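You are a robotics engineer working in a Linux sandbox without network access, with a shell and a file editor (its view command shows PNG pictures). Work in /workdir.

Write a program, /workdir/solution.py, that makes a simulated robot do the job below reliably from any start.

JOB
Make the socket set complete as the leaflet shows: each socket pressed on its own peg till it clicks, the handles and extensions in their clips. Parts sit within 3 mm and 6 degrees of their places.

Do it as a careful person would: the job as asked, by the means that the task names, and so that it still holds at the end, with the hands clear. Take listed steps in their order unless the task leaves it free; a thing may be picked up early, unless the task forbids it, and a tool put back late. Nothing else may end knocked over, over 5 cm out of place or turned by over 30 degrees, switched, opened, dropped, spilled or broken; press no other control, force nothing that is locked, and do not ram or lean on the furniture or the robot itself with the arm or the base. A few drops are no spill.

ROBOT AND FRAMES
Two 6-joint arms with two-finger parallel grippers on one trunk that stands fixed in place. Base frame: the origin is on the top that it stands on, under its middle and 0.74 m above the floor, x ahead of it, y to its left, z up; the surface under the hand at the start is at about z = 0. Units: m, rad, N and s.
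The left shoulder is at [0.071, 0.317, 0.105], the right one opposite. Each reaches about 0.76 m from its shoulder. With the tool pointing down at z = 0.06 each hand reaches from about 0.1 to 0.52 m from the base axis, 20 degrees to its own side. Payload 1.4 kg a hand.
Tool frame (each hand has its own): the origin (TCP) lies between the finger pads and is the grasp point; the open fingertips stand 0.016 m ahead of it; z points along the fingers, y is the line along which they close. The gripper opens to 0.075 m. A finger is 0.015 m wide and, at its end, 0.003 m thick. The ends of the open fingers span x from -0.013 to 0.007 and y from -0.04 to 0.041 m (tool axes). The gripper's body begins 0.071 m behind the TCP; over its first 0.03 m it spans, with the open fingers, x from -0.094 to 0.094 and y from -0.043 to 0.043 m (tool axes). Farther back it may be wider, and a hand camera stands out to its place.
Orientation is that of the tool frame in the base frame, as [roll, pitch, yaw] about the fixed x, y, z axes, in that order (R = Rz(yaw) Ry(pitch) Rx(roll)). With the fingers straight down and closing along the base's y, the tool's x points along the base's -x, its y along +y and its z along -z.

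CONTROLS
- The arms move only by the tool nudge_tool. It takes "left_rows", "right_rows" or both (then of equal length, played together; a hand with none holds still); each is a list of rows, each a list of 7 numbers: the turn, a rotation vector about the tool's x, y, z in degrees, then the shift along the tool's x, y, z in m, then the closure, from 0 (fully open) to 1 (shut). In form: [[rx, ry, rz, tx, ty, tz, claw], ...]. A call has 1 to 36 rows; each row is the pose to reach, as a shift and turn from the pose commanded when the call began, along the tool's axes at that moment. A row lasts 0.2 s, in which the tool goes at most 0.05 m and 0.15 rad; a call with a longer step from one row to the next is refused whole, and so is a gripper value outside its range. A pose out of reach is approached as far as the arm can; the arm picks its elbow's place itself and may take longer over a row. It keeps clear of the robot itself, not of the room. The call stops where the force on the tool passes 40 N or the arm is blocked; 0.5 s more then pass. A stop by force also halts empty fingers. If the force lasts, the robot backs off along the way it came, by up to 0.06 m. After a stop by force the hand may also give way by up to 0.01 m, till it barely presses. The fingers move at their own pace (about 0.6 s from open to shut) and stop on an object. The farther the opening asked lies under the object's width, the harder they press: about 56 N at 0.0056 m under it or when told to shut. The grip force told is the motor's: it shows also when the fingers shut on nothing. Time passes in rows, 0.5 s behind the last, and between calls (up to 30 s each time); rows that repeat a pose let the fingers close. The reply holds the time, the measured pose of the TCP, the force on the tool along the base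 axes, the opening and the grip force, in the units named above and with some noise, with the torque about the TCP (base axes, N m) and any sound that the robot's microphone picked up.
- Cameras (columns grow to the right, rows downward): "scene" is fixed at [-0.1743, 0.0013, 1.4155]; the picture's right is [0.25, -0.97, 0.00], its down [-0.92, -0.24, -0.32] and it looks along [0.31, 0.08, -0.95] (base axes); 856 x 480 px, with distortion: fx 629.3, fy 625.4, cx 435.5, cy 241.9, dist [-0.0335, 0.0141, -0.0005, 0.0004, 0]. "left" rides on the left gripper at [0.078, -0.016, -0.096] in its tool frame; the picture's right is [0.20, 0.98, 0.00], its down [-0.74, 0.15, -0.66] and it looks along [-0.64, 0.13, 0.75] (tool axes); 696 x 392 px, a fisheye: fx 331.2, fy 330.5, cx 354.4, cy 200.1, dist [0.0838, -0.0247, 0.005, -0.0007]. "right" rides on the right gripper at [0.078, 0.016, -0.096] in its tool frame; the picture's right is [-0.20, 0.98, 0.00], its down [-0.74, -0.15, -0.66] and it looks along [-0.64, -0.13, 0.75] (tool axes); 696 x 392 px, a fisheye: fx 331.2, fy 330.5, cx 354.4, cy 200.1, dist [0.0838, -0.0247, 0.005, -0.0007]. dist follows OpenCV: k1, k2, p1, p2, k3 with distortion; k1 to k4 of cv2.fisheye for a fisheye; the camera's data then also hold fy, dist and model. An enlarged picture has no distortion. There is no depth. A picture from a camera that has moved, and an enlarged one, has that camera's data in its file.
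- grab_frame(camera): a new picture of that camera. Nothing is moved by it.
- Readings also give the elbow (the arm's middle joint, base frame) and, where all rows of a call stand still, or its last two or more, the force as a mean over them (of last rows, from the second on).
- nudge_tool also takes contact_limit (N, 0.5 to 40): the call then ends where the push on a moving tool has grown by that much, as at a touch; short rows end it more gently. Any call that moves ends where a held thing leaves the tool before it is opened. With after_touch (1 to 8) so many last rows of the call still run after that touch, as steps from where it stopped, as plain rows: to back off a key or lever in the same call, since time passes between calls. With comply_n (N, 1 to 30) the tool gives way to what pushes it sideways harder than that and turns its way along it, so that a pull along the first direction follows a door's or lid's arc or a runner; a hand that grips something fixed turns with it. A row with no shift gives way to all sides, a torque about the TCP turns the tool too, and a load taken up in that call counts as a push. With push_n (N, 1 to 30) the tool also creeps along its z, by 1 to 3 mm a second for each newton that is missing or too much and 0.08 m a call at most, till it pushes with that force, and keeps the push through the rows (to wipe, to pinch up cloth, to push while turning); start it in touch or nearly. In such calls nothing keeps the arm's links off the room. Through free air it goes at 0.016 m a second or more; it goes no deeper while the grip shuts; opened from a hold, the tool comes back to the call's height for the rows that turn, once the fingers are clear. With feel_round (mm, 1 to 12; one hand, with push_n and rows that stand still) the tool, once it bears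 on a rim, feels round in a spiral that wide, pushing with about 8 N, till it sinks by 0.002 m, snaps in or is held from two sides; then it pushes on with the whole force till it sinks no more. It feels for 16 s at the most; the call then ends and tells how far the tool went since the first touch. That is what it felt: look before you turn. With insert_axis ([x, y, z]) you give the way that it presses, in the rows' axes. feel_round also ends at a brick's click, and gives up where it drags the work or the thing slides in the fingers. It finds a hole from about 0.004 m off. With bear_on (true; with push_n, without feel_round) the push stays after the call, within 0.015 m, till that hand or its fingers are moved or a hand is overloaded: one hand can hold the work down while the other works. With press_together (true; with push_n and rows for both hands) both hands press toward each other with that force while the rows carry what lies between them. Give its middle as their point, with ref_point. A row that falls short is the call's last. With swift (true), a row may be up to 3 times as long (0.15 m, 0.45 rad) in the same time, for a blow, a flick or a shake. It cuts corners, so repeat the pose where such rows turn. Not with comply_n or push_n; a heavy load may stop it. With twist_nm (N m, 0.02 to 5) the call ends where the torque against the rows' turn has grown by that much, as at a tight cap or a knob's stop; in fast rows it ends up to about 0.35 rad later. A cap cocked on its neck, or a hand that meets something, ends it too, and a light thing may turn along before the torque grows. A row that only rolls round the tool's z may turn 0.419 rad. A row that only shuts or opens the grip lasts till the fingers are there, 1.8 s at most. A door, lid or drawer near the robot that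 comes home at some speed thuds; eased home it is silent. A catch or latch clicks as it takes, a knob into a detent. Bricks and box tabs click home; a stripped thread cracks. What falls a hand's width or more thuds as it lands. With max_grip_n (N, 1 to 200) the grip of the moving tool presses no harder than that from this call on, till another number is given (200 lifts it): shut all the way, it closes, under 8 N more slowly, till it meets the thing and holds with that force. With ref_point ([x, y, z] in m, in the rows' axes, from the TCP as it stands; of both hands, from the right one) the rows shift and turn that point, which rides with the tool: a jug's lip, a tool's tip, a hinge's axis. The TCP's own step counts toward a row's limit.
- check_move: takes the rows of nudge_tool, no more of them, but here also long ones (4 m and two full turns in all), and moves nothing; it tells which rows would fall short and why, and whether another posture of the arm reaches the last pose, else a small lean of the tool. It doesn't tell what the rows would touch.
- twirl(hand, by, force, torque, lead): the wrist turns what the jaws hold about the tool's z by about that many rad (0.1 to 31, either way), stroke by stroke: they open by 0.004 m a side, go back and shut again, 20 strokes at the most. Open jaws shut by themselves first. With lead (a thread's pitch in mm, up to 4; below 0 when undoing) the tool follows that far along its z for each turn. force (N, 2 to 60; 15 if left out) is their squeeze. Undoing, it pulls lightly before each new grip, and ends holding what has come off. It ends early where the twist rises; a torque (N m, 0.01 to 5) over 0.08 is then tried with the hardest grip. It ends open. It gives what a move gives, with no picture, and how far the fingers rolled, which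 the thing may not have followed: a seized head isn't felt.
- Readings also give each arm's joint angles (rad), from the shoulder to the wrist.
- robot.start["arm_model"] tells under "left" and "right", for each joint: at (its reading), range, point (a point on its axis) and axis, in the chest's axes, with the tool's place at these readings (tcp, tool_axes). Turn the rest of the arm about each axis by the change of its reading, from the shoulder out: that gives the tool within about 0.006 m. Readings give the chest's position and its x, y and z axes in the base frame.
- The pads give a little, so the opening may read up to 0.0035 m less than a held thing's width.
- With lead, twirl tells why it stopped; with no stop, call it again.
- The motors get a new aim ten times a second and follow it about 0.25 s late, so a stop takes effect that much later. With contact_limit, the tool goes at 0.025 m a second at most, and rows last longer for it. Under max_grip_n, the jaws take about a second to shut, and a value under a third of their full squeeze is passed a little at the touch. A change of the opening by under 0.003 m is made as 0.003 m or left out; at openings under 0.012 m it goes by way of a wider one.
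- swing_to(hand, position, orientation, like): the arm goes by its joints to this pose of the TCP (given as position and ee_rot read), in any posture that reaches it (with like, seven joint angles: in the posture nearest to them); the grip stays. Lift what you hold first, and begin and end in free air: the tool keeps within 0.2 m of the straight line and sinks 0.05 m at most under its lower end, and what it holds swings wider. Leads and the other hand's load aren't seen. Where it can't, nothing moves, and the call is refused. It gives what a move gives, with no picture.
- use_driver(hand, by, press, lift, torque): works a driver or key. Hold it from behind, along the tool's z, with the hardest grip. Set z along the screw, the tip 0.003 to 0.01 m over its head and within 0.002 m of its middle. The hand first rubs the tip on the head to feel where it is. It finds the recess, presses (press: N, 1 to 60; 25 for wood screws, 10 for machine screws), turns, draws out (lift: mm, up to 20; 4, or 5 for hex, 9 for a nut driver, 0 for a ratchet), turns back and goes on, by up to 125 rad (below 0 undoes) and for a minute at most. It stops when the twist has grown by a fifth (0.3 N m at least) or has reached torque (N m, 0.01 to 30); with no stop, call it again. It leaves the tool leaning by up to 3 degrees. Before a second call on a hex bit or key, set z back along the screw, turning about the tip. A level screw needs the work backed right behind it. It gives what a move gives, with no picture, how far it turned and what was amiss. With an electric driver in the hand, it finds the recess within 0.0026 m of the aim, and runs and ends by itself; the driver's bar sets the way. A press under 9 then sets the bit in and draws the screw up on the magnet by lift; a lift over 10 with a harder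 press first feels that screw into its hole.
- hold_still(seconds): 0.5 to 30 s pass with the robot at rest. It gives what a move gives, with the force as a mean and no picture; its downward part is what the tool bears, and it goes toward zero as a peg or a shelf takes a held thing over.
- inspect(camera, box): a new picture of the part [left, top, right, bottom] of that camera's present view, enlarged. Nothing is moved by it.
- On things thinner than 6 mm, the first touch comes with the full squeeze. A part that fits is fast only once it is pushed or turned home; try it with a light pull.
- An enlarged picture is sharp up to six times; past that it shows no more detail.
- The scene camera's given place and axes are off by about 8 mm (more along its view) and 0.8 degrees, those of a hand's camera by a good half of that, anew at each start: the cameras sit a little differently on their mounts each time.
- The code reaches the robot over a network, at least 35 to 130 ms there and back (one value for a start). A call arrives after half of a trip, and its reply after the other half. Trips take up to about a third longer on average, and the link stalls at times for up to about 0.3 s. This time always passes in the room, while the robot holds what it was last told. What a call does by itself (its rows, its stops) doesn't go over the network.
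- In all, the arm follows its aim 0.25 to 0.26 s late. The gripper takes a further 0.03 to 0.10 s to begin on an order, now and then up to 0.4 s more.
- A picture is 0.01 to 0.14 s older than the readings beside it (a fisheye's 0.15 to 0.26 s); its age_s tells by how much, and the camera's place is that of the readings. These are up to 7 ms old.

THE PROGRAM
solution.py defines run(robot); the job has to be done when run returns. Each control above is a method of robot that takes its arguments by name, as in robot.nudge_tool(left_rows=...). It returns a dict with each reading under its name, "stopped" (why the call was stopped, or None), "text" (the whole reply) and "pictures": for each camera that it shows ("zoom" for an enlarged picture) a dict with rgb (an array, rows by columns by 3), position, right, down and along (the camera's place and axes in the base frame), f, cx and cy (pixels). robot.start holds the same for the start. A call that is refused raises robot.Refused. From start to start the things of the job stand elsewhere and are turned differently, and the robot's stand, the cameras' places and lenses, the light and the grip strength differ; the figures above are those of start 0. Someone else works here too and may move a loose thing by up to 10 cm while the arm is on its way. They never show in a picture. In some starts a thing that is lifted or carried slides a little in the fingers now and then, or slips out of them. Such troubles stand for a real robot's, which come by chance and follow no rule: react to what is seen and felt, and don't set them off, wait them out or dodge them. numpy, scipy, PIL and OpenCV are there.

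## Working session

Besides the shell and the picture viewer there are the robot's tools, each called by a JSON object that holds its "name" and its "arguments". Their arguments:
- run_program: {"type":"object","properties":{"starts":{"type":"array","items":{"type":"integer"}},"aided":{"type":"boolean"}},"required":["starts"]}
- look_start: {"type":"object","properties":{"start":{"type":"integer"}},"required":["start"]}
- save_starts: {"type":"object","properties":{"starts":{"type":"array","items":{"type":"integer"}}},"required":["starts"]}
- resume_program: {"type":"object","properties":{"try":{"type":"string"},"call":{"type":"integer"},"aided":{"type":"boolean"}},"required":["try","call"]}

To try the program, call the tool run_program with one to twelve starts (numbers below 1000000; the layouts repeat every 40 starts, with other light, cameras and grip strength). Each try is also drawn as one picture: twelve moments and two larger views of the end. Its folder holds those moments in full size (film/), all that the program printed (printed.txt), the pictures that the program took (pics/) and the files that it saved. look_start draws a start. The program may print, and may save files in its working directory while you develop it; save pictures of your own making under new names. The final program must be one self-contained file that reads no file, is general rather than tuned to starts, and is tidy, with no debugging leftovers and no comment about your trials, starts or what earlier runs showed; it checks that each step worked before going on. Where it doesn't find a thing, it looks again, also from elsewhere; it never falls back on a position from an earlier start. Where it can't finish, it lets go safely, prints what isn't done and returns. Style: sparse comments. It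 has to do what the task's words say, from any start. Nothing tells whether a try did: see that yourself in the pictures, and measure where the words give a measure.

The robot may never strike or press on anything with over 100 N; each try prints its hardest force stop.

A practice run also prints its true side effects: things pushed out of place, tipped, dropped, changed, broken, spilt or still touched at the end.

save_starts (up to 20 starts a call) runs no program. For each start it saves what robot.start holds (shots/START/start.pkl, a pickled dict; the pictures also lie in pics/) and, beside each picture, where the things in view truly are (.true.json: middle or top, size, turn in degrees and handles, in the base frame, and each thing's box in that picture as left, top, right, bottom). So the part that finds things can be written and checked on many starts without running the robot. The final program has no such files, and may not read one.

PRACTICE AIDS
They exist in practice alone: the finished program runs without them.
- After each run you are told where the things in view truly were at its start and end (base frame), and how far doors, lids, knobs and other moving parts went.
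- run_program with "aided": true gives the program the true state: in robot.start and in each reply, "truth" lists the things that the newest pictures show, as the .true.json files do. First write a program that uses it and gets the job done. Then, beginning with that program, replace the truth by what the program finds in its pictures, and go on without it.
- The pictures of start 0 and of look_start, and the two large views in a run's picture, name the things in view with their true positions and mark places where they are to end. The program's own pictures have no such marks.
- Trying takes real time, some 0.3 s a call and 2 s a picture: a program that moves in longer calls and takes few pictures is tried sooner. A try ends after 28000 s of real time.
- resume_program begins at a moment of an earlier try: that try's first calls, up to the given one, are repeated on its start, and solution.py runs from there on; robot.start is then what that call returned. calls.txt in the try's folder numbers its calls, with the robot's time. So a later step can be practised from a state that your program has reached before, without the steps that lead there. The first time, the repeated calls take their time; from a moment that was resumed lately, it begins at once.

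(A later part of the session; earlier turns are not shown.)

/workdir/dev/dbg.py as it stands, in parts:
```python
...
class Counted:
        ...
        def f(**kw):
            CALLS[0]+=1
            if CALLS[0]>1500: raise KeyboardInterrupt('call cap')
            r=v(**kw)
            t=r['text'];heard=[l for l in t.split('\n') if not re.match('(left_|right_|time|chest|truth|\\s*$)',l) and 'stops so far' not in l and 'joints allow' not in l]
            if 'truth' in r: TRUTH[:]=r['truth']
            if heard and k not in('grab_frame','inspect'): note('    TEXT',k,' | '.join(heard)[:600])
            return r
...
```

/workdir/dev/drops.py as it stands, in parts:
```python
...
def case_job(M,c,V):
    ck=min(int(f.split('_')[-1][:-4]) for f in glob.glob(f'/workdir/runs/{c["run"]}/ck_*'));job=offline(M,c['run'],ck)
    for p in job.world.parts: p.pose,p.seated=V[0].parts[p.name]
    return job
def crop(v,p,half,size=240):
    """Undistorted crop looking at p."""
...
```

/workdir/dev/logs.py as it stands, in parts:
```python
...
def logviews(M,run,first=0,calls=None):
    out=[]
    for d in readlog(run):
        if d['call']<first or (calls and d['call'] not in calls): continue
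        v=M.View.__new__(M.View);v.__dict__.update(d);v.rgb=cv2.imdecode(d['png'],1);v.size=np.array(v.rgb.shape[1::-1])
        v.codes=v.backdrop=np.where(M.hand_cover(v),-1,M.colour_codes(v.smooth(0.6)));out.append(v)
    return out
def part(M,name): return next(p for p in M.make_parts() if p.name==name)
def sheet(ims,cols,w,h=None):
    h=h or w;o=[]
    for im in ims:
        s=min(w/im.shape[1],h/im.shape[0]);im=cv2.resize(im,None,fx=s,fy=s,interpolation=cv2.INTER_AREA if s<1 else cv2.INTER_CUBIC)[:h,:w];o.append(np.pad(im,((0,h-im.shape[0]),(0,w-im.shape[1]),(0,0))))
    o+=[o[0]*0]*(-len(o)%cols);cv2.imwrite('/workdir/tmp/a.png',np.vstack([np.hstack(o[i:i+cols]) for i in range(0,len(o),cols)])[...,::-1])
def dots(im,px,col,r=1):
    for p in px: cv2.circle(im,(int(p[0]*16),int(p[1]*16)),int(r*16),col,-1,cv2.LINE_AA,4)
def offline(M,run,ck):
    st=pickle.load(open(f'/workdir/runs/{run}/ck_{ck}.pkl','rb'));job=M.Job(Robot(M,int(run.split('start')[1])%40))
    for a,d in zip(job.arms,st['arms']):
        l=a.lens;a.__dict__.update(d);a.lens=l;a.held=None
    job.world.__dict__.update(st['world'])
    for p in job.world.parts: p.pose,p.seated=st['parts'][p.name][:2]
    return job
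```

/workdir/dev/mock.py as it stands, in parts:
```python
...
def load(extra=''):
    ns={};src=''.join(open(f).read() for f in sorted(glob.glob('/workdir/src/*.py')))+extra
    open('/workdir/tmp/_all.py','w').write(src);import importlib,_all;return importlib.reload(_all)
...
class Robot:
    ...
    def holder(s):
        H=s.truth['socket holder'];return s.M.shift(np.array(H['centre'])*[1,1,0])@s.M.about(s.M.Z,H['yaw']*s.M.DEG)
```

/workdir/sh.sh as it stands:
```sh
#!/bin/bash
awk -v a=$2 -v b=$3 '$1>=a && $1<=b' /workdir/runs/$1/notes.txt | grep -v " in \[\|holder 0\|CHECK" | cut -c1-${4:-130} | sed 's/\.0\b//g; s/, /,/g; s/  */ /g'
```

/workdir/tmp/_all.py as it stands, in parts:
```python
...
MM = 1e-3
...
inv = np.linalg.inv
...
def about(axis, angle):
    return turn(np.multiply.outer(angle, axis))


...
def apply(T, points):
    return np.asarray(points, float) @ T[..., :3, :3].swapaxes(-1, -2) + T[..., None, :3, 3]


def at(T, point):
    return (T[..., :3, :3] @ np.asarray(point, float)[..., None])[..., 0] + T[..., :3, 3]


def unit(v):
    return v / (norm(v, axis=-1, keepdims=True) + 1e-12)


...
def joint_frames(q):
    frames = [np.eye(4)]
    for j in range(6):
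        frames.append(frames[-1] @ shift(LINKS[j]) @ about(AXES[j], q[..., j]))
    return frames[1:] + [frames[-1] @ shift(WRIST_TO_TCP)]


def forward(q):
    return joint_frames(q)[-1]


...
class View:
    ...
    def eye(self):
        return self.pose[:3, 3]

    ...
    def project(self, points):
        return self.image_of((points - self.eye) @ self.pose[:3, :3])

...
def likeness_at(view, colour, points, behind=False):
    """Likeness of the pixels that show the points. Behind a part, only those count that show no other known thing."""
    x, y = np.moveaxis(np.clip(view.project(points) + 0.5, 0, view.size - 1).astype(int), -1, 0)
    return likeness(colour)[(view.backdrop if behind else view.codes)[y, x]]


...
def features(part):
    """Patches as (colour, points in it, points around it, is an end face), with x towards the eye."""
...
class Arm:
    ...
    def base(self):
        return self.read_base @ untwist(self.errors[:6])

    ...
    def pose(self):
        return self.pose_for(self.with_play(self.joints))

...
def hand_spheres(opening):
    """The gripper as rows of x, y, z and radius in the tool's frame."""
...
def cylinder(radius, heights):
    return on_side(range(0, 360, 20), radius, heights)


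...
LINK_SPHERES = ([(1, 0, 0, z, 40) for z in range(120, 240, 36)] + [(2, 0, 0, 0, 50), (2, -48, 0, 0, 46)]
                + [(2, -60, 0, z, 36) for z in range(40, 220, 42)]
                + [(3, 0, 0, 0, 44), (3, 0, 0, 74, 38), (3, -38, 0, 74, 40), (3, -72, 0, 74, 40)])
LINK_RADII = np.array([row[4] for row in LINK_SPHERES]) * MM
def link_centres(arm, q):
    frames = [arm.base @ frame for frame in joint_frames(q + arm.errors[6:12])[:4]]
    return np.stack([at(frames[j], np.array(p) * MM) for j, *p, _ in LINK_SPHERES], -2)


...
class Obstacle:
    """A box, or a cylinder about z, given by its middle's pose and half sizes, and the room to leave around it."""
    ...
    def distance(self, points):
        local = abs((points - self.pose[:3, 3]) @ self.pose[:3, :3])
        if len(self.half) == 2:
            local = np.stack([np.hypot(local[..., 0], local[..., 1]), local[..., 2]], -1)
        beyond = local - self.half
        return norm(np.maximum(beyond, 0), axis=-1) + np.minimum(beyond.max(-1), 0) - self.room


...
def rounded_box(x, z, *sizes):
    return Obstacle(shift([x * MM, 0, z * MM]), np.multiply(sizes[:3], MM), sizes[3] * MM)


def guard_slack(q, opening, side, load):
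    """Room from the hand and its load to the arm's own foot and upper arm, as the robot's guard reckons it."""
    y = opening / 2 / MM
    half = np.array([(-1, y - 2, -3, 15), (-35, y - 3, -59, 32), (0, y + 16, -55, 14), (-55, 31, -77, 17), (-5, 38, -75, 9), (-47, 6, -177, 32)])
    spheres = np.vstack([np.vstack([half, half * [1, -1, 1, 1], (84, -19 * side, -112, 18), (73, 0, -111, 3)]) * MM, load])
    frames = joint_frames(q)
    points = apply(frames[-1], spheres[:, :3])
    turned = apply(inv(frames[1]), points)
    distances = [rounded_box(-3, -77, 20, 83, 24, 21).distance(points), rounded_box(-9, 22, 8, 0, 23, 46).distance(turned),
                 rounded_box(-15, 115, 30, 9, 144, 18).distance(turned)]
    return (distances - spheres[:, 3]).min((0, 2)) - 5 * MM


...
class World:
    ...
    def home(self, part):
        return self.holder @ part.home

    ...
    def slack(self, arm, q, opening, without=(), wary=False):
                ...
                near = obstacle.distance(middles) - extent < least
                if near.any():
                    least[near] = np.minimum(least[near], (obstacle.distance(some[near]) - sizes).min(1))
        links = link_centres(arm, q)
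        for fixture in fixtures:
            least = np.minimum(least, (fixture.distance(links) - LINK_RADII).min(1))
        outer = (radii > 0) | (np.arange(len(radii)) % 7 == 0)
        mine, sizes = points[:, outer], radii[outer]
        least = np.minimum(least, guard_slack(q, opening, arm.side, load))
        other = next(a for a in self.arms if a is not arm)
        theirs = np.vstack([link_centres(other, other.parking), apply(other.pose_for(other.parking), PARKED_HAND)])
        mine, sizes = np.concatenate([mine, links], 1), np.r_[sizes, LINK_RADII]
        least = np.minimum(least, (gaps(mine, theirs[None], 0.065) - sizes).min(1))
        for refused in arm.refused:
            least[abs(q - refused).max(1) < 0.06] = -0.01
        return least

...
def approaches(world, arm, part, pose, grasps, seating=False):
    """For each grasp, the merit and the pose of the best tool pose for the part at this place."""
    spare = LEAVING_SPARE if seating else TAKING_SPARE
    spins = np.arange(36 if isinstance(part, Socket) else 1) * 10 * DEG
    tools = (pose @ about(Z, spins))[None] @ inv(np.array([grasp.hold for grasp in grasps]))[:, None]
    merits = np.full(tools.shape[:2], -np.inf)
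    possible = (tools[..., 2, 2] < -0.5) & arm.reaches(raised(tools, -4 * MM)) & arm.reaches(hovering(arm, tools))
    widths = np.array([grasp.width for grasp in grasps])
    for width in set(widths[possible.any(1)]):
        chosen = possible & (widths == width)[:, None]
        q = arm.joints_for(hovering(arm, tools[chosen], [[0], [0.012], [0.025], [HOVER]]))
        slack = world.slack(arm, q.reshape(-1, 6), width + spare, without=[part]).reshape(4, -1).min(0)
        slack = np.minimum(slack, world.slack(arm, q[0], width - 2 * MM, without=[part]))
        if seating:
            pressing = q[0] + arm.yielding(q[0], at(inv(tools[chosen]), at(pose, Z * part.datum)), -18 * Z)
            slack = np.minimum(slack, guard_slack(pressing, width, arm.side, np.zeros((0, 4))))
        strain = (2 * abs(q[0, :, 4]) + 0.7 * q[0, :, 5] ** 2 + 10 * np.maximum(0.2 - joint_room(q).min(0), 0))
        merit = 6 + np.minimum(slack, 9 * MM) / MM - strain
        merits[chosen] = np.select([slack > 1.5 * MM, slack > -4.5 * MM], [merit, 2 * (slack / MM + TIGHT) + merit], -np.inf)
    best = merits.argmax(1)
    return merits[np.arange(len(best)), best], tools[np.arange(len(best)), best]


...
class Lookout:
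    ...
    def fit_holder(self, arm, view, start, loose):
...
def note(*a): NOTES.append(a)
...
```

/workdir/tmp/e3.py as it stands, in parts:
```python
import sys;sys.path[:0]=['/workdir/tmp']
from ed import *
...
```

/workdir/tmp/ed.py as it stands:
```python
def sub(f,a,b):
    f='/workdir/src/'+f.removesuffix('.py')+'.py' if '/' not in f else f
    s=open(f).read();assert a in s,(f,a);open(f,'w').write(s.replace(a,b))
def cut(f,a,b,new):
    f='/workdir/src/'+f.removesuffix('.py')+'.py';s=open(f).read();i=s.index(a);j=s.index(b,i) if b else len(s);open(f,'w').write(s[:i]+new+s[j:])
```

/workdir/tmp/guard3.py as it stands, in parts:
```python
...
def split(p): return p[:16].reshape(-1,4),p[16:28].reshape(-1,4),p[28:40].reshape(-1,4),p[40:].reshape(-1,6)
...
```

```bash
cd /workdir; ./ev.sh 045 1500 | sed 's/ socket//g; s/; /;/g'
```

```text
== 045_start41
165 T slip left hand;166 stopped (left hand): the held thing left the tool;the commanded pose ;166 TOUR slip left hand;183 LEG yellow left 9.27 rest;214 LEG yellow right 9.21 rest;248 id yellow 8.63;295 T INJECTED;317 LEG teal right 14.07 rest;346 id teal 7.86;352 stopped in row 5 (right hand): the held thing left the tool;the comma;352 T slip right hand;371 id teal 8.2;403 LEG purple left 13.12 rest;478 T INJECTED;679 stopped in row 14 (right hand): the held thing left the tool;the comm;679 T slip right hand;698 LEG grey right 9.67 rest;728 LEG grey right 8.44 rest;757 LEG grey right 3.44 rest;787 id grey 8.41;833 T INJECTED;855 LEG deep yellow right 9.72 rest;888 LEG deep yellow right 10.0 rest;925 id deep yellow 8.21;995 T INJECTED;1051 id short extension 9.33;1138 stopped in row 4 (right hand): the held thing left the tool;the comma;1138 T slip right hand;1170 id long extension 9.57;1219 LEG white left 9.16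 rest;1254 id white 7.52
== 045_start45
178 T INJECTED;198 LEG green left 6.71 rest;226 id green 5.11;286 T purple gone;304 id purple 8.58;370 T INJECTED;388 LEG white left 8.71 rest;418 id white 7.55;498 T INJECTED;521 LEG deep yellow left 5.93 rest;552 LEG deep yellow left 7.65 rest;586 id deep yellow 7.31;697 T INJECTED;772 id spinner handle 8.29;832 check 0.15 1.0;844 check 0.15 1.0
== 045_start47
240 stopped in row 5 (right hand): the held thing left the tool;the comma;240 T slip right hand;261 LEG blue left 6.11 rest;266 left hand out of reach, approached as far as the arm can: row 1 (row 1;266 T left arm stopped: short of its aim;267 LEG blue right 4.67 rest;299 LEG blue right 8.82 rest;329 id blue 8.17;338 T INJECTED;356 LEG blue right 4.47 rest;364 stopped in row 4 (right hand): the held thing left the tool;the comma;364 T slip right hand;385 LEG blue right 3.61 rest;415 id blue 7.5;433 LEG purple left 12.69 rest;493 T INJECTED;511 LEG brown right 13.66 rest;547 id brown 8.29;708 T INJECTED;732 LEG deep blue right -22.18 rest;740 T missed deep blue;764 LEG deep blue right 7.29 rest;772 T missed deep blue;794 LEG deep blue right 7.12 rest;827 LEG deep blue right 5.58 rest;860 id deep blue 7.71;887 T INJECTED;922 stopped in row 32 (right hand): the held thing left the tool;the comm;922 T slip right hand;946 id short extension 9.38;953 stopped in row 20 (right hand): the held thing left the tool;the comm;953 T slip right hand;980 T missed short extension;1011 T missed short extension;1041 T missed short extension;1104 right hand out of reach, approached as far as the arm can: row 19 (row;1104 T right arm stopped: short of its aim;1107 right hand out of reach, approached as far as the arm can: row 4 (row ;1107 T right arm stopped: short of its aim;1172 T missed short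 extension;1203 T missed short extension;1235 T missed short extension;1295 id short extension 9.45
== 045_start49
161 T INJECTED;181 LEG yellow left 13.7 rest;211 id yellow 8.88;329 T INJECTED;345 LEG brown left 5.74 rest;374 LEG brown left 4.53 rest;403 id brown 8.37;477 retry2 grey;489 T INJECTED;509 LEG deep red left 14.17 rest;540 id deep red 7.89;579 retry2 deep yellow;706 stopped in row 5 (left hand): the held thing left the tool;the comman;706 T slip left hand;740 id long extension 8.79;754 T INJECTED;823 id long extension 9.02;843 check 0.22 0.5;847 check 0.16 0.5;915 id long extension 9.03;944 check 0.32 0.5;948 check 0.16 0.75;1019 id long extension 9.0;1047 check 0.17 1.0
== 045_start53
122 T red gone;141 id red 6.44;161 left hand out of reach, approached as far as the arm can: row 3 (row 3;161 T left arm stopped: short of its aim;169 left hand out of reach, approached as far as the arm can: row 1 (row 1;169 T left arm stopped: short of its aim;170 left hand out of reach, approached as far as the arm can: row 1 (row 1;171 left hand out of reach, approached as far as the arm can: row 1 (row 1;172 left hand out of reach, approached as far as the arm can: row 1 (row 1;201 id orange 9.02;210 T INJECTED;510 T INJECTED;528 LEG brown left 6.71 rest;561 LEG brown right 3.23 rest;595 id brown 8.08;740 T INJECTED;764 LEG deep blue right 8.0 rest;797 id deep blue 7.92;849 T INJECTED;940 id ratchet handle 8.17;1229 LEG orange left 8.66 rest;1260 LEG orange left 10.59 rest;1291 id orange 8.71
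== 045_start57
243 T INJECTED;261 LEG pink right 7.85 rest;263 T pink gone;286 LEG pink right 6.57 rest;317 id pink 8.09;342 stopped in row 5 (right hand): the held thing left the tool;the comma;342 T slip right hand;363 id brown 8.08;390 T INJECTED;622 T INJECTED;642 LEG deep yellow left 8.48 rest;685 id deep yellow 7.75;811 T INJECTED;878 id spinner handle 7.88
```

```bash
cd /workdir && grep -h "seek white" runs/045_start41/notes.txt | cut -c1-110| sed 's/\.0\b//g; s/, /,/g; s/  */ /g'; echo; grep -h "seek white" runs/045_start57/notes.txt | cut -c1-110| sed 's/\.0\b//g; s/, /,/g; s/  */ /g'; echo;  ./sh.sh 045_start53 150 345 170
```

```text
492 seek white socket [17.2,17.2,8.8,10.7,13.8,14.4,11.8] [348.5,34.7,34.3] [0.1,0.3,0.9]
499 seek white socket [21.2,21.2,12.2,15.7,11.6,15.3,14.4] [348.9,32.4,35.3] [0.1,0.4,0.9]
531 seek white socket [20.3,20.3,14.6,12.9,15.2,13.3,13.6] [350.4,34.9,32.5] [-0,0.1,1]
537 seek white socket [19.8,19.8,14,10,9.9,11.6,9.6] [348.4,32.1,34.4] [0.1,0.4,0.9]
642 seek white socket [18.2,18.2,12.7,12.1,9.4,17.1,15] [349.1,32.5,33.6] [0,0.3,0.9]
650 seek white socket [18.1,18.1,11.2,10.9,8.3,17.7,9.9] [350.1,35.1,32.1] [-0,0.1,1]
1213 seek white socket [16.5,16.5,12.3,12.1,10.6,11.8,9.5] [350.1,35.9,33.1] [-0,0.2,1]
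1219 seek white socket [22.9,22.9,18.7,16,14,16.2,16.6] [350.4,35.3,33.2] [-0.1,0.2,1]
1244 seek white socket [39,39,25.3,23.4,20.8,22.2,21.2] [135.4,10.1,19.6] [-0.1,-0,1]
1254 seek white socket [44.8,44.8,28.1,16.3,21.7,18.5,19.6] [134.9,8.8,19.1] [-0,-0,1]

402 seek white socket [17.5,17.5,14.5,12.8,12.2,11.3,11.6] [376.7,-97.6,73.7] [0,0,1]
408 seek white socket [18.3,18.3,15.2,10.9,8.8,11.1,10.3] [377.7,-98.1,72.4] [0,0.1,1]
436 seek white socket [19.3,19.3,16.7,11.7,11.5,11,11.9] [377.4,-97.7,72.4] [0,0.1,1]
447 seek white socket [18,18,15.3,10,10.1,10,9.1] [376.8,-97.7,72.8] [0.1,0,1]
545 seek white socket [17.5,17.5,13.5,8.6,7.6,6.9,7.5] [376.6,-98.2,73] [0,0,1]
553 seek white socket [17.6,17.6,13.8,8.7,8,8.5,7.8] [376.7,-98,72.6] [0,0.1,1]
940 seek white socket [20.4,20.4,18.4,12.2,11.9,8.3,6.8] [376.8,-95.3,72.4] [0,-0.2,1]
946 seek white socket [19,19,13.7,8.7,9.9,10,8.8] [376.9,-95.1,73] [-0,-0.2,1]
970 seek white socket [19.2,19.2,17.1,7.7,6.2,9.9,9] [376.6,-95.9,73.4] [-0,-0.2,1]
978 seek white socket [20.7,20.7,18.3,10.8,10.9,11.6,10.2] [376.7,-95.7,73.1] [-0,-0.2,1]
1079 seek white socket [20.2,20.2,17.5,9.5,7.1,11.2,10.6] [377.2,-95.1,72.5] [-0,-0.2,1]
1090 seek white socket [18.4,18.4,16.2,10.4,7.2,11,11.4] [377.4,-96.2,71.6] [0,-0.1,1]
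1108 seek white socket [12.9,12.9,11,5.6,6.6,13.9,10.7] [392,-101.5,65.3] [0.9,-0.4,-0.3]
1117 seek white socket [13.7,13.7,9.4,6.3,3.2,7,5.6] [376.8,-97.9,71.8] [0.1,0,1]
1143 seek white socket [15.1,15.1,11.5,6.7,5.9,6.4,7] [377.3,-97.6,71.9] [0.1,0.1,1]
1153 seek white socket [15.8,15.8,11.3,6.3,5.3,8,8] [378,-96.9,71.7] [0,0,1]
1249 seek white socket [16.5,16.5,10.6,7.7,8.5,6,6.1] [378.7,-97.1,72.5] [-0.1,-0.1,1]
1259 seek white socket [15.2,15.2,9.5,6.1,6.5,6.6,5.2] [378.4,-97.2,71.5] [-0,-0.1,1]

151 VS est [-0.7,1.4,19.4] true [0.6,2,16] tilt 1 yaw 151
154 down [-1,-0.1,8.1] [3.8,-2.5,6.3] 57.29
155 TEXT nudge_tool heard: snap
155 push 14 [-0.3,-0.4,0.6] [1.6,-1.9,20.7]
158 LEG orange socket left 12.39 home
160 spot orange socket 0.76 0 [0,-5.6,0]
160 VS est [347.6,-308.5,-12] true [341.8,-310,-12] tilt 0 yaw 9
161 TEXT nudge_tool left hand out of reach,approached as far as the arm can: row 3 (row 3: the arm would meet the robot's body; short by 0.01 m and 0 rad)
161 TROUBLE the left arm stopped: short of its aim
162 LEG orange socket left 11.41 home
165 spot orange socket 0.68 0 [0.6,1.9,0]
165 VS est [345.7,-307.9,-12] true [341.8,-310,-12] tilt 0 yaw 9
168 width left -1.4 [-0.5,0.6,-1.7] [-0,-150,-0]
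169 TEXT nudge_tool left hand out of reach,approached as far as the arm can: row 1 (row 1: the arm would meet the robot's body; short by 0.022 m and 0.035 rad)
169 TROUBLE the left arm stopped: short of its aim
170 TEXT nudge_tool left hand out of reach,approached as far as the arm can: row 1 (row 1: the arm would meet the robot's body; short by 0.039 m and 0.07 rad)
171 TEXT nudge_tool left hand out of reach,approached as far as the arm can: row 1 (row 1: the arm would meet the robot's body; short by 0.027 m and 0.035 rad)
172 TEXT nudge_tool left hand out of reach,approached as far as the arm can: row 1 (row 1: the arm would meet the robot's body; short by 0.027 m and 0.035 rad)
193 seek orange socket [57.2,57.2,42,39.9,38.6,49.4,42.4] [157.9,106.2,21.9] [0,0.1,1]
201 seek orange socket [56.1,56.1,43.8,33.6,38.7,34.1,36] [157.2,106.8,21.9] [0,0.1,1]
201 identify orange socket 9.02
201 VS est [64.9,-247.8,-12] true [64.7,-248,-12] tilt 0 yaw 45
201 LEG orange socket left 13.67 home
203 spot orange socket 0.81 0 [0,-1.3,0]
203 VS est [66.2,-247.9,-12] true [64.7,-248,-12] tilt 0 yaw 45
206 width left -1.2 [0.2,0.5,-0.2] [-0,-170,-0]
210 TROUBLE INJECTED
222 seek orange socket [15.8,15.8,3.8,5.5,4.1,10.3,10.6] [483.6,232.4,25.3] [-0.2,0.1,-1]
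230 seek orange socket [20.1,20.1,13.2,9.5,15.1,18.7,6.3] [501.6,231.2,22.4] [-0.9,0,0.4]
262 seek orange socket [19.8,19.8,13.5,11.8,14.8,19.1,7.3] [503.6,231.8,21.8] [-0.9,0,0.4]
272 seek orange socket [19.1,19.1,15.2,14.9,9.8,21.9,8.8] [503.4,231.3,21.7] [-0.9,0.1,0.4]
```

```bash
cd /workdir && cat > tmp/gd1.py <<'E'
from sys import path,argv;path[:0]=['/workdir/dev']
from drops import *;import os
M=load('\ndef note(*a): pass');from _all import *
for d in sorted(sum([glob.glob(f'/workdir/runs/{a}*') for a in argv[1:]],[])):
    run=d.split('/')[-1]
    if not os.path.exists(d+'/moves.pkl'): continue
    ev={int(l.split()[0]):re.search(r'short by ([\d.]+)',l)[1] for l in open(d+'/notes.txt') if 'TEXT' in l and "would meet" in l}
    mv=pickle.load(open(d+'/moves.pkl','rb'));cks=sorted(int(f.split('_')[-1][:-4]) for f in glob.glob(d+'/ck_*'))
    job=offline(M,run,cks[0]);w=job.world;rows=[]
    for m in mv:
        a=next(a for a in job.arms if a.hand==m['hand']);q=m['q']
        L=np.stack([at((a.read_base@f),np.array(p)*MM) for j,*p,_ in LINK_SPHERES for f in [joint_frames(q)[j]]]);S=hand_spheres(.03);P=apply(a.read_base@forward(q),S[:,:3])
        pole=Obstacle(about(Y,-.18),np.array([.038,1.]),0);foot=Obstacle(np.eye(4),np.array([.05,.06]),0)
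        dl=pole.distance(L)-LINK_RADII;dh=pole.distance(P)-S[:,3];df=foot.distance(P)-S[:,3]
        g=guard_slack(q[None],.03,a.side,np.zeros((0,4)))[0]
        if m['call'] in ev: print(run,m['call'],m['hand'],ev[m['call']],'link',round(dl.min()/MM),dl.argmin(),'hand',round(dh.min()/MM),np.round(S[dh.argmin()]/MM),'foot',round(df.min()/MM),'own',round(g/MM),np.round(P[0]/MM),m['held'])
        elif m['call']>100: rows.append((dl.min(),dh.min(),df.min()))
    print(run,'least without event',np.round(np.min(rows,0)/MM))
E
python tmp/gd1.py 045
```

```text
045_start41 least without event [50. 18. 33.]
045_start45 least without event [109.  31.  57.]
045_start47 266 left 0.02 link 47 8 hand 26 [  86.  -18. -108.   21.] foot 51 own 220 [  96. -195.   71.] None
045_start47 1104 right 0.002 link 245 0 hand 226 [-86.  34. -78.  16.] foot 225 own -2 [ 162. -263.   87.] None
045_start47 1107 right 0.003 link 243 0 hand 232 [  0.  34. -78.  16.] foot 229 own -1 [ 158. -264.  101.] None
045_start47 least without event [43. 19. 51.]
045_start49 least without event [81. 23. 48.]
045_start53 161 left 0.01 link 59 9 hand 19 [  86.  -18. -108.   21.] foot 40 own 225 [  70. -186.   70.] None
045_start53 169 left 0.022 link 66 9 hand 39 [  86.  -18. -108.   21.] foot 28 own 216 [  72. -186.   49.] orange socket
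045_start53 170 left 0.039 link 66 9 hand 39 [  86.  -18. -108.   21.] foot 28 own 216 [  72. -186.   49.] orange socket
045_start53 171 left 0.027 link 66 9 hand 39 [  86.  -18. -108.   21.] foot 28 own 216 [  72. -186.   49.] orange socket
045_start53 172 left 0.027 link 66 9 hand 39 [  86.  -18. -108.   21.] foot 28 own 216 [  72. -186.   49.] orange socket
045_start53 least without event [17. 19.  8.]
045_start57 least without event [42. 20. 26.]
```

```bash
cd /workdir && cat > tmp/e4.py <<'E'
import sys;sys.path[:0]=['/workdir/tmp']
from ed import *
sub('f_world','''def guard_slack(q, opening, side, load):
    """Room from the hand and its load to the arm's own foot and upper arm, as the robot's guard reckons it."""''','''def guard_slack(arm, q, opening, load):
    """Room from the hand and its load to both arms' feet and its own upper arm, as the robot's guard reckons it."""''')
sub('f_world','(84, -19 * side, -112, 18)','(84, -19 * arm.side, -112, 18)')
sub('f_world','''    distances = [rounded_box(-3, -77, 20, 83, 24, 21).distance(points), rounded_box(-9, 22, 8, 0, 23, 46).distance(turned),
                 rounded_box(-15, 115, 30, 9, 144, 18).distance(turned)]''','''    foot = rounded_box(-3, -77, 20, 83, 24, 21)
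    distances = [foot.distance(points), foot.distance(points + Y * 2 * arm.read_base[1, 3]) - 4 * MM,
                 rounded_box(-9, 22, 8, 0, 23, 46).distance(turned), rounded_box(-15, 115, 30, 9, 144, 18).distance(turned)]''')
sub('f_world','guard_slack(q, opening, arm.side, load)','guard_slack(arm, q, opening, load)')
sub('g_plan','guard_slack(pressing, width, arm.side, np.zeros((0, 4)))','guard_slack(arm, pressing, width, np.zeros((0, 4)))')
sub('/workdir/tmp/gd1.py','guard_slack(q[None],.03,a.side,np.zeros((0,4)))[0]',"guard_slack(a,np.array([q,m['a']]),.05,np.zeros((0,4))).min()")
sub('/workdir/tmp/gd1.py','df.min()))\n','df.min(),g))\n')
E
python tmp/e4.py; python tmp/gd1.py 045 | cut -c1-130; ./sh.sh 045_start47 887 1060 120 | grep -v "spot\|down\|dip\|draw\|lay\|push" | cut -c1-110
```

```text
045_start41 least without event [50. 18. 33.  8.]
045_start45 least without event [109.  31.  57.   5.]
045_start47 266 left 0.02 link 47 8 hand 26 [  86.  -18. -108.   21.] foot 51 own -2 [  96. -195.   71.] None
045_start47 1104 right 0.002 link 245 0 hand 226 [-86.  34. -78.  16.] foot 225 own -2 [ 162. -263.   87.] None
045_start47 1107 right 0.003 link 243 0 hand 232 [  0.  34. -78.  16.] foot 229 own -1 [ 158. -264.  101.] None
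045_start47 least without event [ 43.  19.  51. -10.]
045_start49 least without event [81. 23. 48.  1.]
045_start53 161 left 0.01 link 59 9 hand 19 [  86.  -18. -108.   21.] foot 40 own 10 [  70. -186.   70.] None
045_start53 169 left 0.022 link 66 9 hand 39 [  86.  -18. -108.   21.] foot 28 own 3 [  72. -186.   49.] orange socket
045_start53 170 left 0.039 link 66 9 hand 39 [  86.  -18. -108.   21.] foot 28 own 3 [  72. -186.   49.] orange socket
045_start53 171 left 0.027 link 66 9 hand 39 [  86.  -18. -108.   21.] foot 28 own 3 [  72. -186.   49.] orange socket
045_start53 172 left 0.027 link 66 9 hand 39 [  86.  -18. -108.   21.] foot 28 own 3 [  72. -186.   49.] orange socket
045_start53 least without event [17. 19.  8.  1.]
045_start57 least without event [42. 20. 26.  2.]
887 TROUBLE INJECTED
903 seek short extension [32.3,32.3,33.4] [274.9,-82.7,28.1] [-0.1,1,-0.2]
915 seek short extension [33.6,33.6,33.2] [273.3,-72.6,31.7] [-0.1,1,-0.3]
915 VS est [-87.4,1.2,1.2] true [-71.9,7.2,3.5] tilt 25 yaw -83
915 LEG short extension right 10.75 rest
917 VS est [-87.4,1.2,1.2] true [-71.9,7.2,3.5] tilt 25 yaw -83
920 width right -1.4 [-0.5,-5.2,-3.2] [109.6,0,-142.8]
922 TEXT nudge_tool stopped in row 32 (right hand): the held thing left the tool; the commanded pose is now th
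922 TROUBLE something slipped out of the right hand
938 seek short extension [53.2,53.2,50.8] [332.3,-301.7,10.1] [-1,-0,-0]
946 seek short extension [54.3,54.3,51.2] [330,-301.2,10.6] [-1,-0.1,-0.1]
946 identify short extension 9.38
946 VS est [145.2,41.7,-21.9] true [144.4,40.6,-20.5] tilt 12 yaw -179
946 LEG short extension right 4.97 home
948 VS est [144,43.2,-21.8] true [144.4,40.6,-20.5] tilt 12 yaw -179
951 width right -1.2 [0.3,-0.7,0] [0,105,0]
953 TEXT nudge_tool stopped in row 20 (right hand): the held thing left the tool; the commanded pose is now th
953 TROUBLE something slipped out of the right hand
966 seek short extension [43.8,42.2,43.8] [304.4,-198.8,25] [0.3,0.9,-0.1]
974 seek short extension [48.7,48.7,45.8] [305.9,-197.3,24.2] [0.3,0.9,-0.1]
974 VS est [39.5,24,-6.3] true [45.7,23.1,-5.5] tilt 70 yaw -105
974 LEG short extension right 5.72 rest
976 VS est [39.5,24,-6.3] true [45.7,23.1,-5.5] tilt 70 yaw -105
979 width right -7.3 [0.6,-1.3,-1.5] [92.7,0,-154.3]
980 TROUBLE missed the short extension
996 seek short extension [46.2,46.2,44.7] [299.3,-199,27.3] [-0.3,-0.9,0.1]
1004 seek short extension [44.2,44.2,43.8] [302.3,-196.6,25.9] [0.4,0.9,-0.1]
1004 VS est [38.5,20.5,-4.6] true [43.6,20.1,-5.5] tilt 74 yaw -111
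1004 LEG short extension right 7.13 rest
1006 VS est [39.1,18.7,-4.6] true [43.6,20.1,-5.5] tilt 74 yaw -111
1010 width right -10.2 [-0,-4.9,1.3] [109.6,0,-142.8]
1011 TROUBLE missed the short extension
1027 seek short extension [45,45,42.2] [303.4,-190.3,23.8] [0.4,0.9,-0.1]
1035 seek short extension [47.7,47.7,46.6] [299.6,-196.4,27] [0.4,0.9,-0]
1035 VS est [38.1,17.8,-3.5] true [41.5,19.2,-5.5] tilt 84 yaw -114
1035 LEG short extension right 5.2 rest
1037 VS est [38.1,17.8,-3.5] true [41.5,19.2,-5.5] tilt 84 yaw -114
1040 width right -10 [1.1,-8.5,0] [109.6,0,-142.8]
1041 TROUBLE missed the short extension
1043 LEG ratchet handle left 12.15 home
1047 VS est [-415.1,-11.6,-19.2] true [-412.7,-11.7,-13.5] tilt 1 yaw -9
1050 width left -0.6 [-0.5,-0.2,-0.2] [127.3,0,-127.3]
1054 VS est [9.9,0.6,17.6] true [8,0.6,24.5] tilt 2 yaw -89
```

```bash
cd /workdir && cat > tmp/vw.py <<'E'
"""vw.py RUN NAME call,call,... [half]: crops about the part's estimate, with its axis."""
from sys import path,argv;path[:0]=['/workdir/dev']
from drops import *
M=load('\ndef note(*a): pass');from _all import *
ims=[];p=part(M,argv[2]);V=logviews(M,argv[1],calls=[int(c) for c in argv[3].split(',')]);half=float(argv[4]) if len(argv)>4 else .07
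P=[v.parts[p.name][0] for v in V];last=next((T for T in P if T is not None),V[0].holder@p.home)
for v,T in zip(V,P):
    last=last if T is None else T
    im,proj=crop(v,at(last,Z*p.length/2),half,380)
    if T is not None: dots(im,proj(apply(T,np.outer(np.linspace(0,p.length,7),Z))),(0,255,0),2)
    cv2.putText(im,str(v.call),(4,16),0,.5,(255,255,0));ims.append(im)
sheet(ims,min(len(ims),4),380)
E
python tmp/vw.py 045_start47 "short extension" 972,974,976,1002,1004,1006,1035,1037
```

```text
(no output)
```

View /workdir/tmp/a.png

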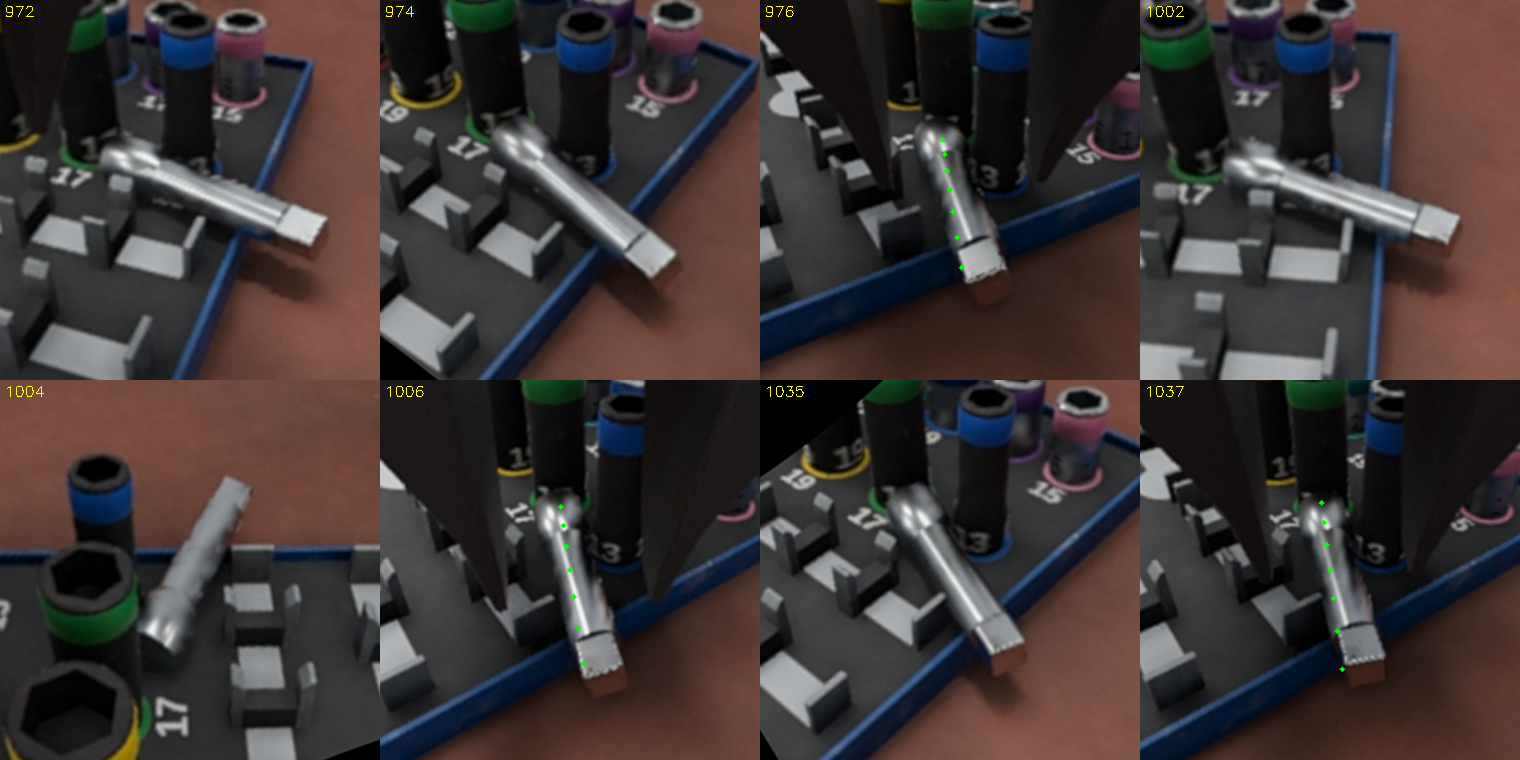

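```bash
cd /workdir && cat tmp/rt.py | head -20; python tmp/rt.py "ratchet handle" 045 | cut -c1-400; grep -A1 " check" runs/045_start49/notes.txt runs/045_start45/notes.txt | grep -v "^--" | sed 's/.*start//; s/notes.txt//; s/\.0\b//g; s/, /,/g; s/  */ /g' | paste - - | awk '$3<0.45' | cut -c1-150
```

```text
import pickle,glob,sys,re;sys.path[:0]=['/workdir/dev']
from logs import readlog
for d in sorted(sum([glob.glob('/workdir/runs/%s*'%p) for p in sys.argv[2:]],[])):
    L=readlog(d.split('/')[-1]);out=[];last=None
    for v in L:
        t=next((t for t in v['truth'] if t['name']==sys.argv[1]),None)
        if t:
            k=(t['tilt'],round(t['centre'][2]*1e3),v['held']==sys.argv[1])
            if k!=last: out.append(f"{v['call']}:{k[0]:.0f}@{k[1]}{'H'*k[2]}")
            last=k
    print(d[-11:],' '.join(out))
print(t)
045_start41 6:1@17 1081:1@52H 1095:1@36
045_start45 6:1@17 673:2@56H 688:1@36
045_start47 6:1@17 1054:2@55H 1066:1@36 1273:2@36
045_start49 6:1@17 652:1@57H 665:2@36 756:15@35
045_start53 6:1@17 851:94@35 898:93@15 949:93@52H 964:96@30 1310:97@30
045_start57 6:1@17 770:4@54H 785:15@35
{'name': 'ratchet handle', 'centre': [0.271, -0.162, 0.035], 'size': [0.23, 0.036, 0.036], 'yaw': -86.0, 'tilt': 15, 'foot_top_z': [0.013, 0.058]}
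49/:843 check 0.22 0.5	49/-843 VS est [0,0,0] true [-1.3,0.6,0.5] tilt 15 yaw -87
49/:847 check 0.16 0.5	49/-847 VS est [0,0,0] true [-1.3,0.6,0.5] tilt 15 yaw -87
49/:944 check 0.32 0.5	49/-944 VS est [0,0,0] true [-1.3,0.6,0.5] tilt 15 yaw -87
49/:948 check 0.16 0.75	49/-948 VS est [0,0,0] true [-1.3,0.6,0.5] tilt 15 yaw -87
49/:1047 check 0.17 1	49/-1047 VS est [0,0,0] true [-1.3,-0.4,0.5] tilt 15 yaw -87
45/:832 check 0.15 1	45/-832 VS est [0,0,0] true [-2.4,0.4,0.5] tilt 15 yaw -91
45/:844 check 0.15 1	45/-844 VS est [0,0,0] true [-2.4,0.4,0.5] tilt 15 yaw -91
```

```bash
cd /workdir && grep " check" runs/045_start49/notes.txt runs/045_start45/notes.txt | sed 's/.*start//; s/notes.txt//; s/  */ /g; s/check//' | tr '\n' ';'; cat > tmp/vw2.py <<'E'
from sys import path,argv;path[:0]=['/workdir/dev']
from drops import *
M=load('\ndef note(*a): pass');from _all import *
ims=[];p=part(M,argv[1])
for spec in argv[2:]:
  run,cs=spec.split(':')
  for v in logviews(M,run,calls=[int(c) for c in cs.split(',')]):
    job=case_job(M,dict(run=run),[v]);w=job.world;w.holder=v.holder;a=next(a for a in job.arms if a.hand==v.hand)
    fit=job.fit_holder(a,v,w.holder,False)
    if fit: v.pose=w.holder@inv(fit.pose)@v.pose
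    T=w.home(p);im,proj=crop(v,at(T,Z*p.length/2),p.length*.62,520)
    sight=unit(v.eye-at(T,Z*p.length/2));f=(sight+Z)@T[:3,:3];F=T@about(Z,np.arctan2(f[1],f[0]));o=[]
    for col,a_,b_,_ in features(p):
        dots(im,proj(apply(F,a_)),(0,255,0),1.2);dots(im,proj(apply(F,b_)),(255,0,0),1.2);o+=[np.nanmean(likeness_at(v,col,apply(F,x))) for x in(a_,b_)]
    print(v.call,np.round(o,2),round(sight[2],2));ims.append(im[130:390])
sheet(ims,3,520,260)
E
python tmp/vw2.py "long extension" 045_start49:843,847,944,1047 045_start45:832,844
```

```text
49/:642  0.53 -0.5;49/:665  0.59 0.0;49/:685  0.73 0.75;49/:843  0.22 0.5;49/:845  0.67 0.5;49/:847  0.16 0.5;49/:936  0.57 0.5;49/:938  0.67 0.0;49/:940  0.59 1.25;49/:942  0.73 1.0;49/:944  0.32 0.5;49/:946  0.57 0.75;49/:948  0.16 0.75;49/:1039  0.71 1.0;49/:1041  0.58 -0.25;49/:1043  0.55 0.0;49/:1045  0.68 0.5;49/:1047  0.17 1.0;49/:1049  0.72 1.0;49/:1051  0.69 0.75;45/:662  0.53 1.0;45/:688  0.55 0.25;45/:795  0.54 0.25;45/:832  0.15 1.0;45/:834  0.45 0.75;45/:836  0.51 1.0;45/:838  0.65 0.5;45/:840  0.52 0.0;45/:842  0.5 0.5;45/:844  0.15 1.0;45/:846  0.49 0.0;45/:848  0.5 0.5;843 [0.05 0.   0.91 0.12 0.48 0.01] 0.75
847 [0.   0.   0.91 0.17 0.31 0.01] 0.75
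944 [0.29 0.   0.97 0.08 0.17 0.01] 0.75
1047 [0.   0.   0.88 0.13 0.37 0.01] 0.73
832 [0.   0.   0.74 0.25 0.49 0.05] 0.7
844 [0.25 0.44 0.64 0.25 0.66 0.03] 0.75
```

View /workdir/tmp/a.png

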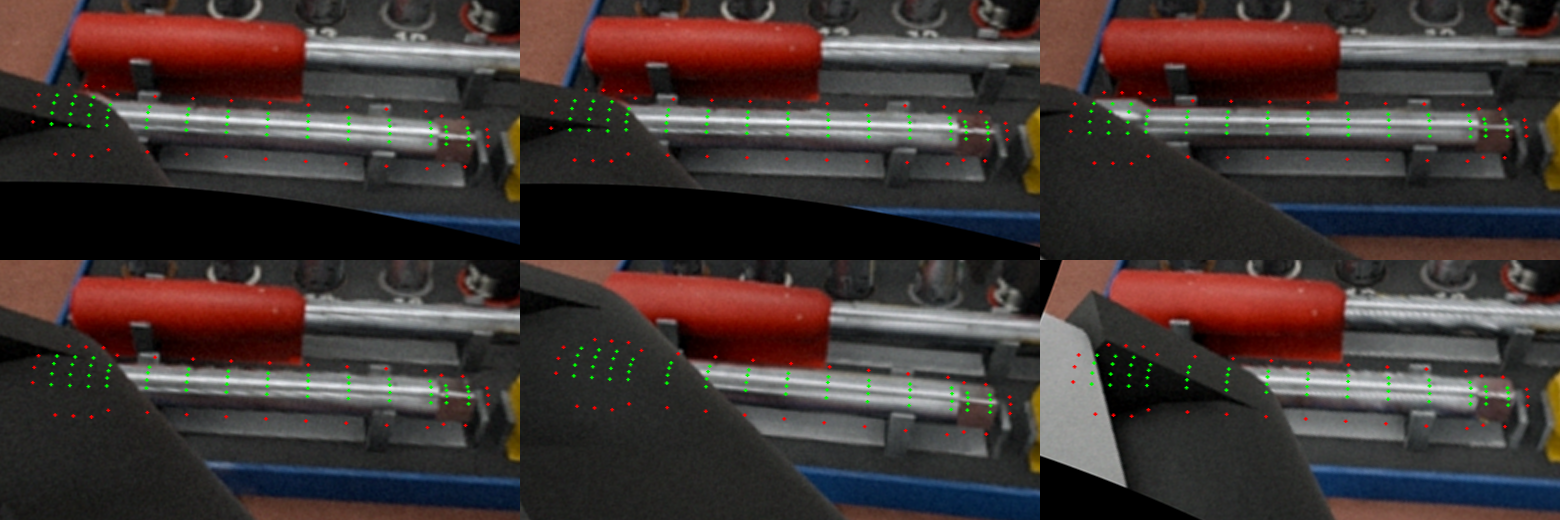

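```bash
cd /workdir && cat > tmp/vw3.py <<'E'
from sys import path,argv;path[:0]=['/workdir/dev']
from drops import *
M=load('\ndef note(*a): pass');from _all import *
ims=[]
for spec in argv[1:]:
  run,cs=spec.split(':')
  for v in logviews(M,run,calls=[int(c) for c in cs.split(',')]):
    job=case_job(M,dict(run=run),[v]);im=v.rgb.copy()
    for a in job.arms:
        q=v.joints if a.hand==v.hand else a.parking
        for c,r in zip(link_centres(a,q),LINK_RADII):
            if (c-v.eye)@v.pose[:3,2]>0.01:
                z=unit(c-v.eye);x=unit(np.cross(z,Z));y=np.cross(z,x);t=np.linspace(0,6.28,30)[:,None];dots(im,v.project(c+r*(x*np.cos(t)+y*np.sin(t))),(0,255,0),.8)
        dots(im,v.project(a.base[:3,3]*[1,1,0]+cylinder(.042,np.linspace(0,.14,6))),(255,0,0),.8)
    im[v.codes<0]//=2;ims.append(im);print(v.hand,np.round(v.joints,2),np.round(v.tool[:3,3],2))
sheet(ims,2,696,392)
E
python tmp/vw3.py 045_start49:843 045_start45:844
```

```text
left [-0.77 -0.75  2.14  1.44 -0.33 -0.47] [0.18 0.25 0.16]
left [-1.14 -0.71  2.15  1.38  0.01 -0.22] [0.1  0.2  0.15]
```

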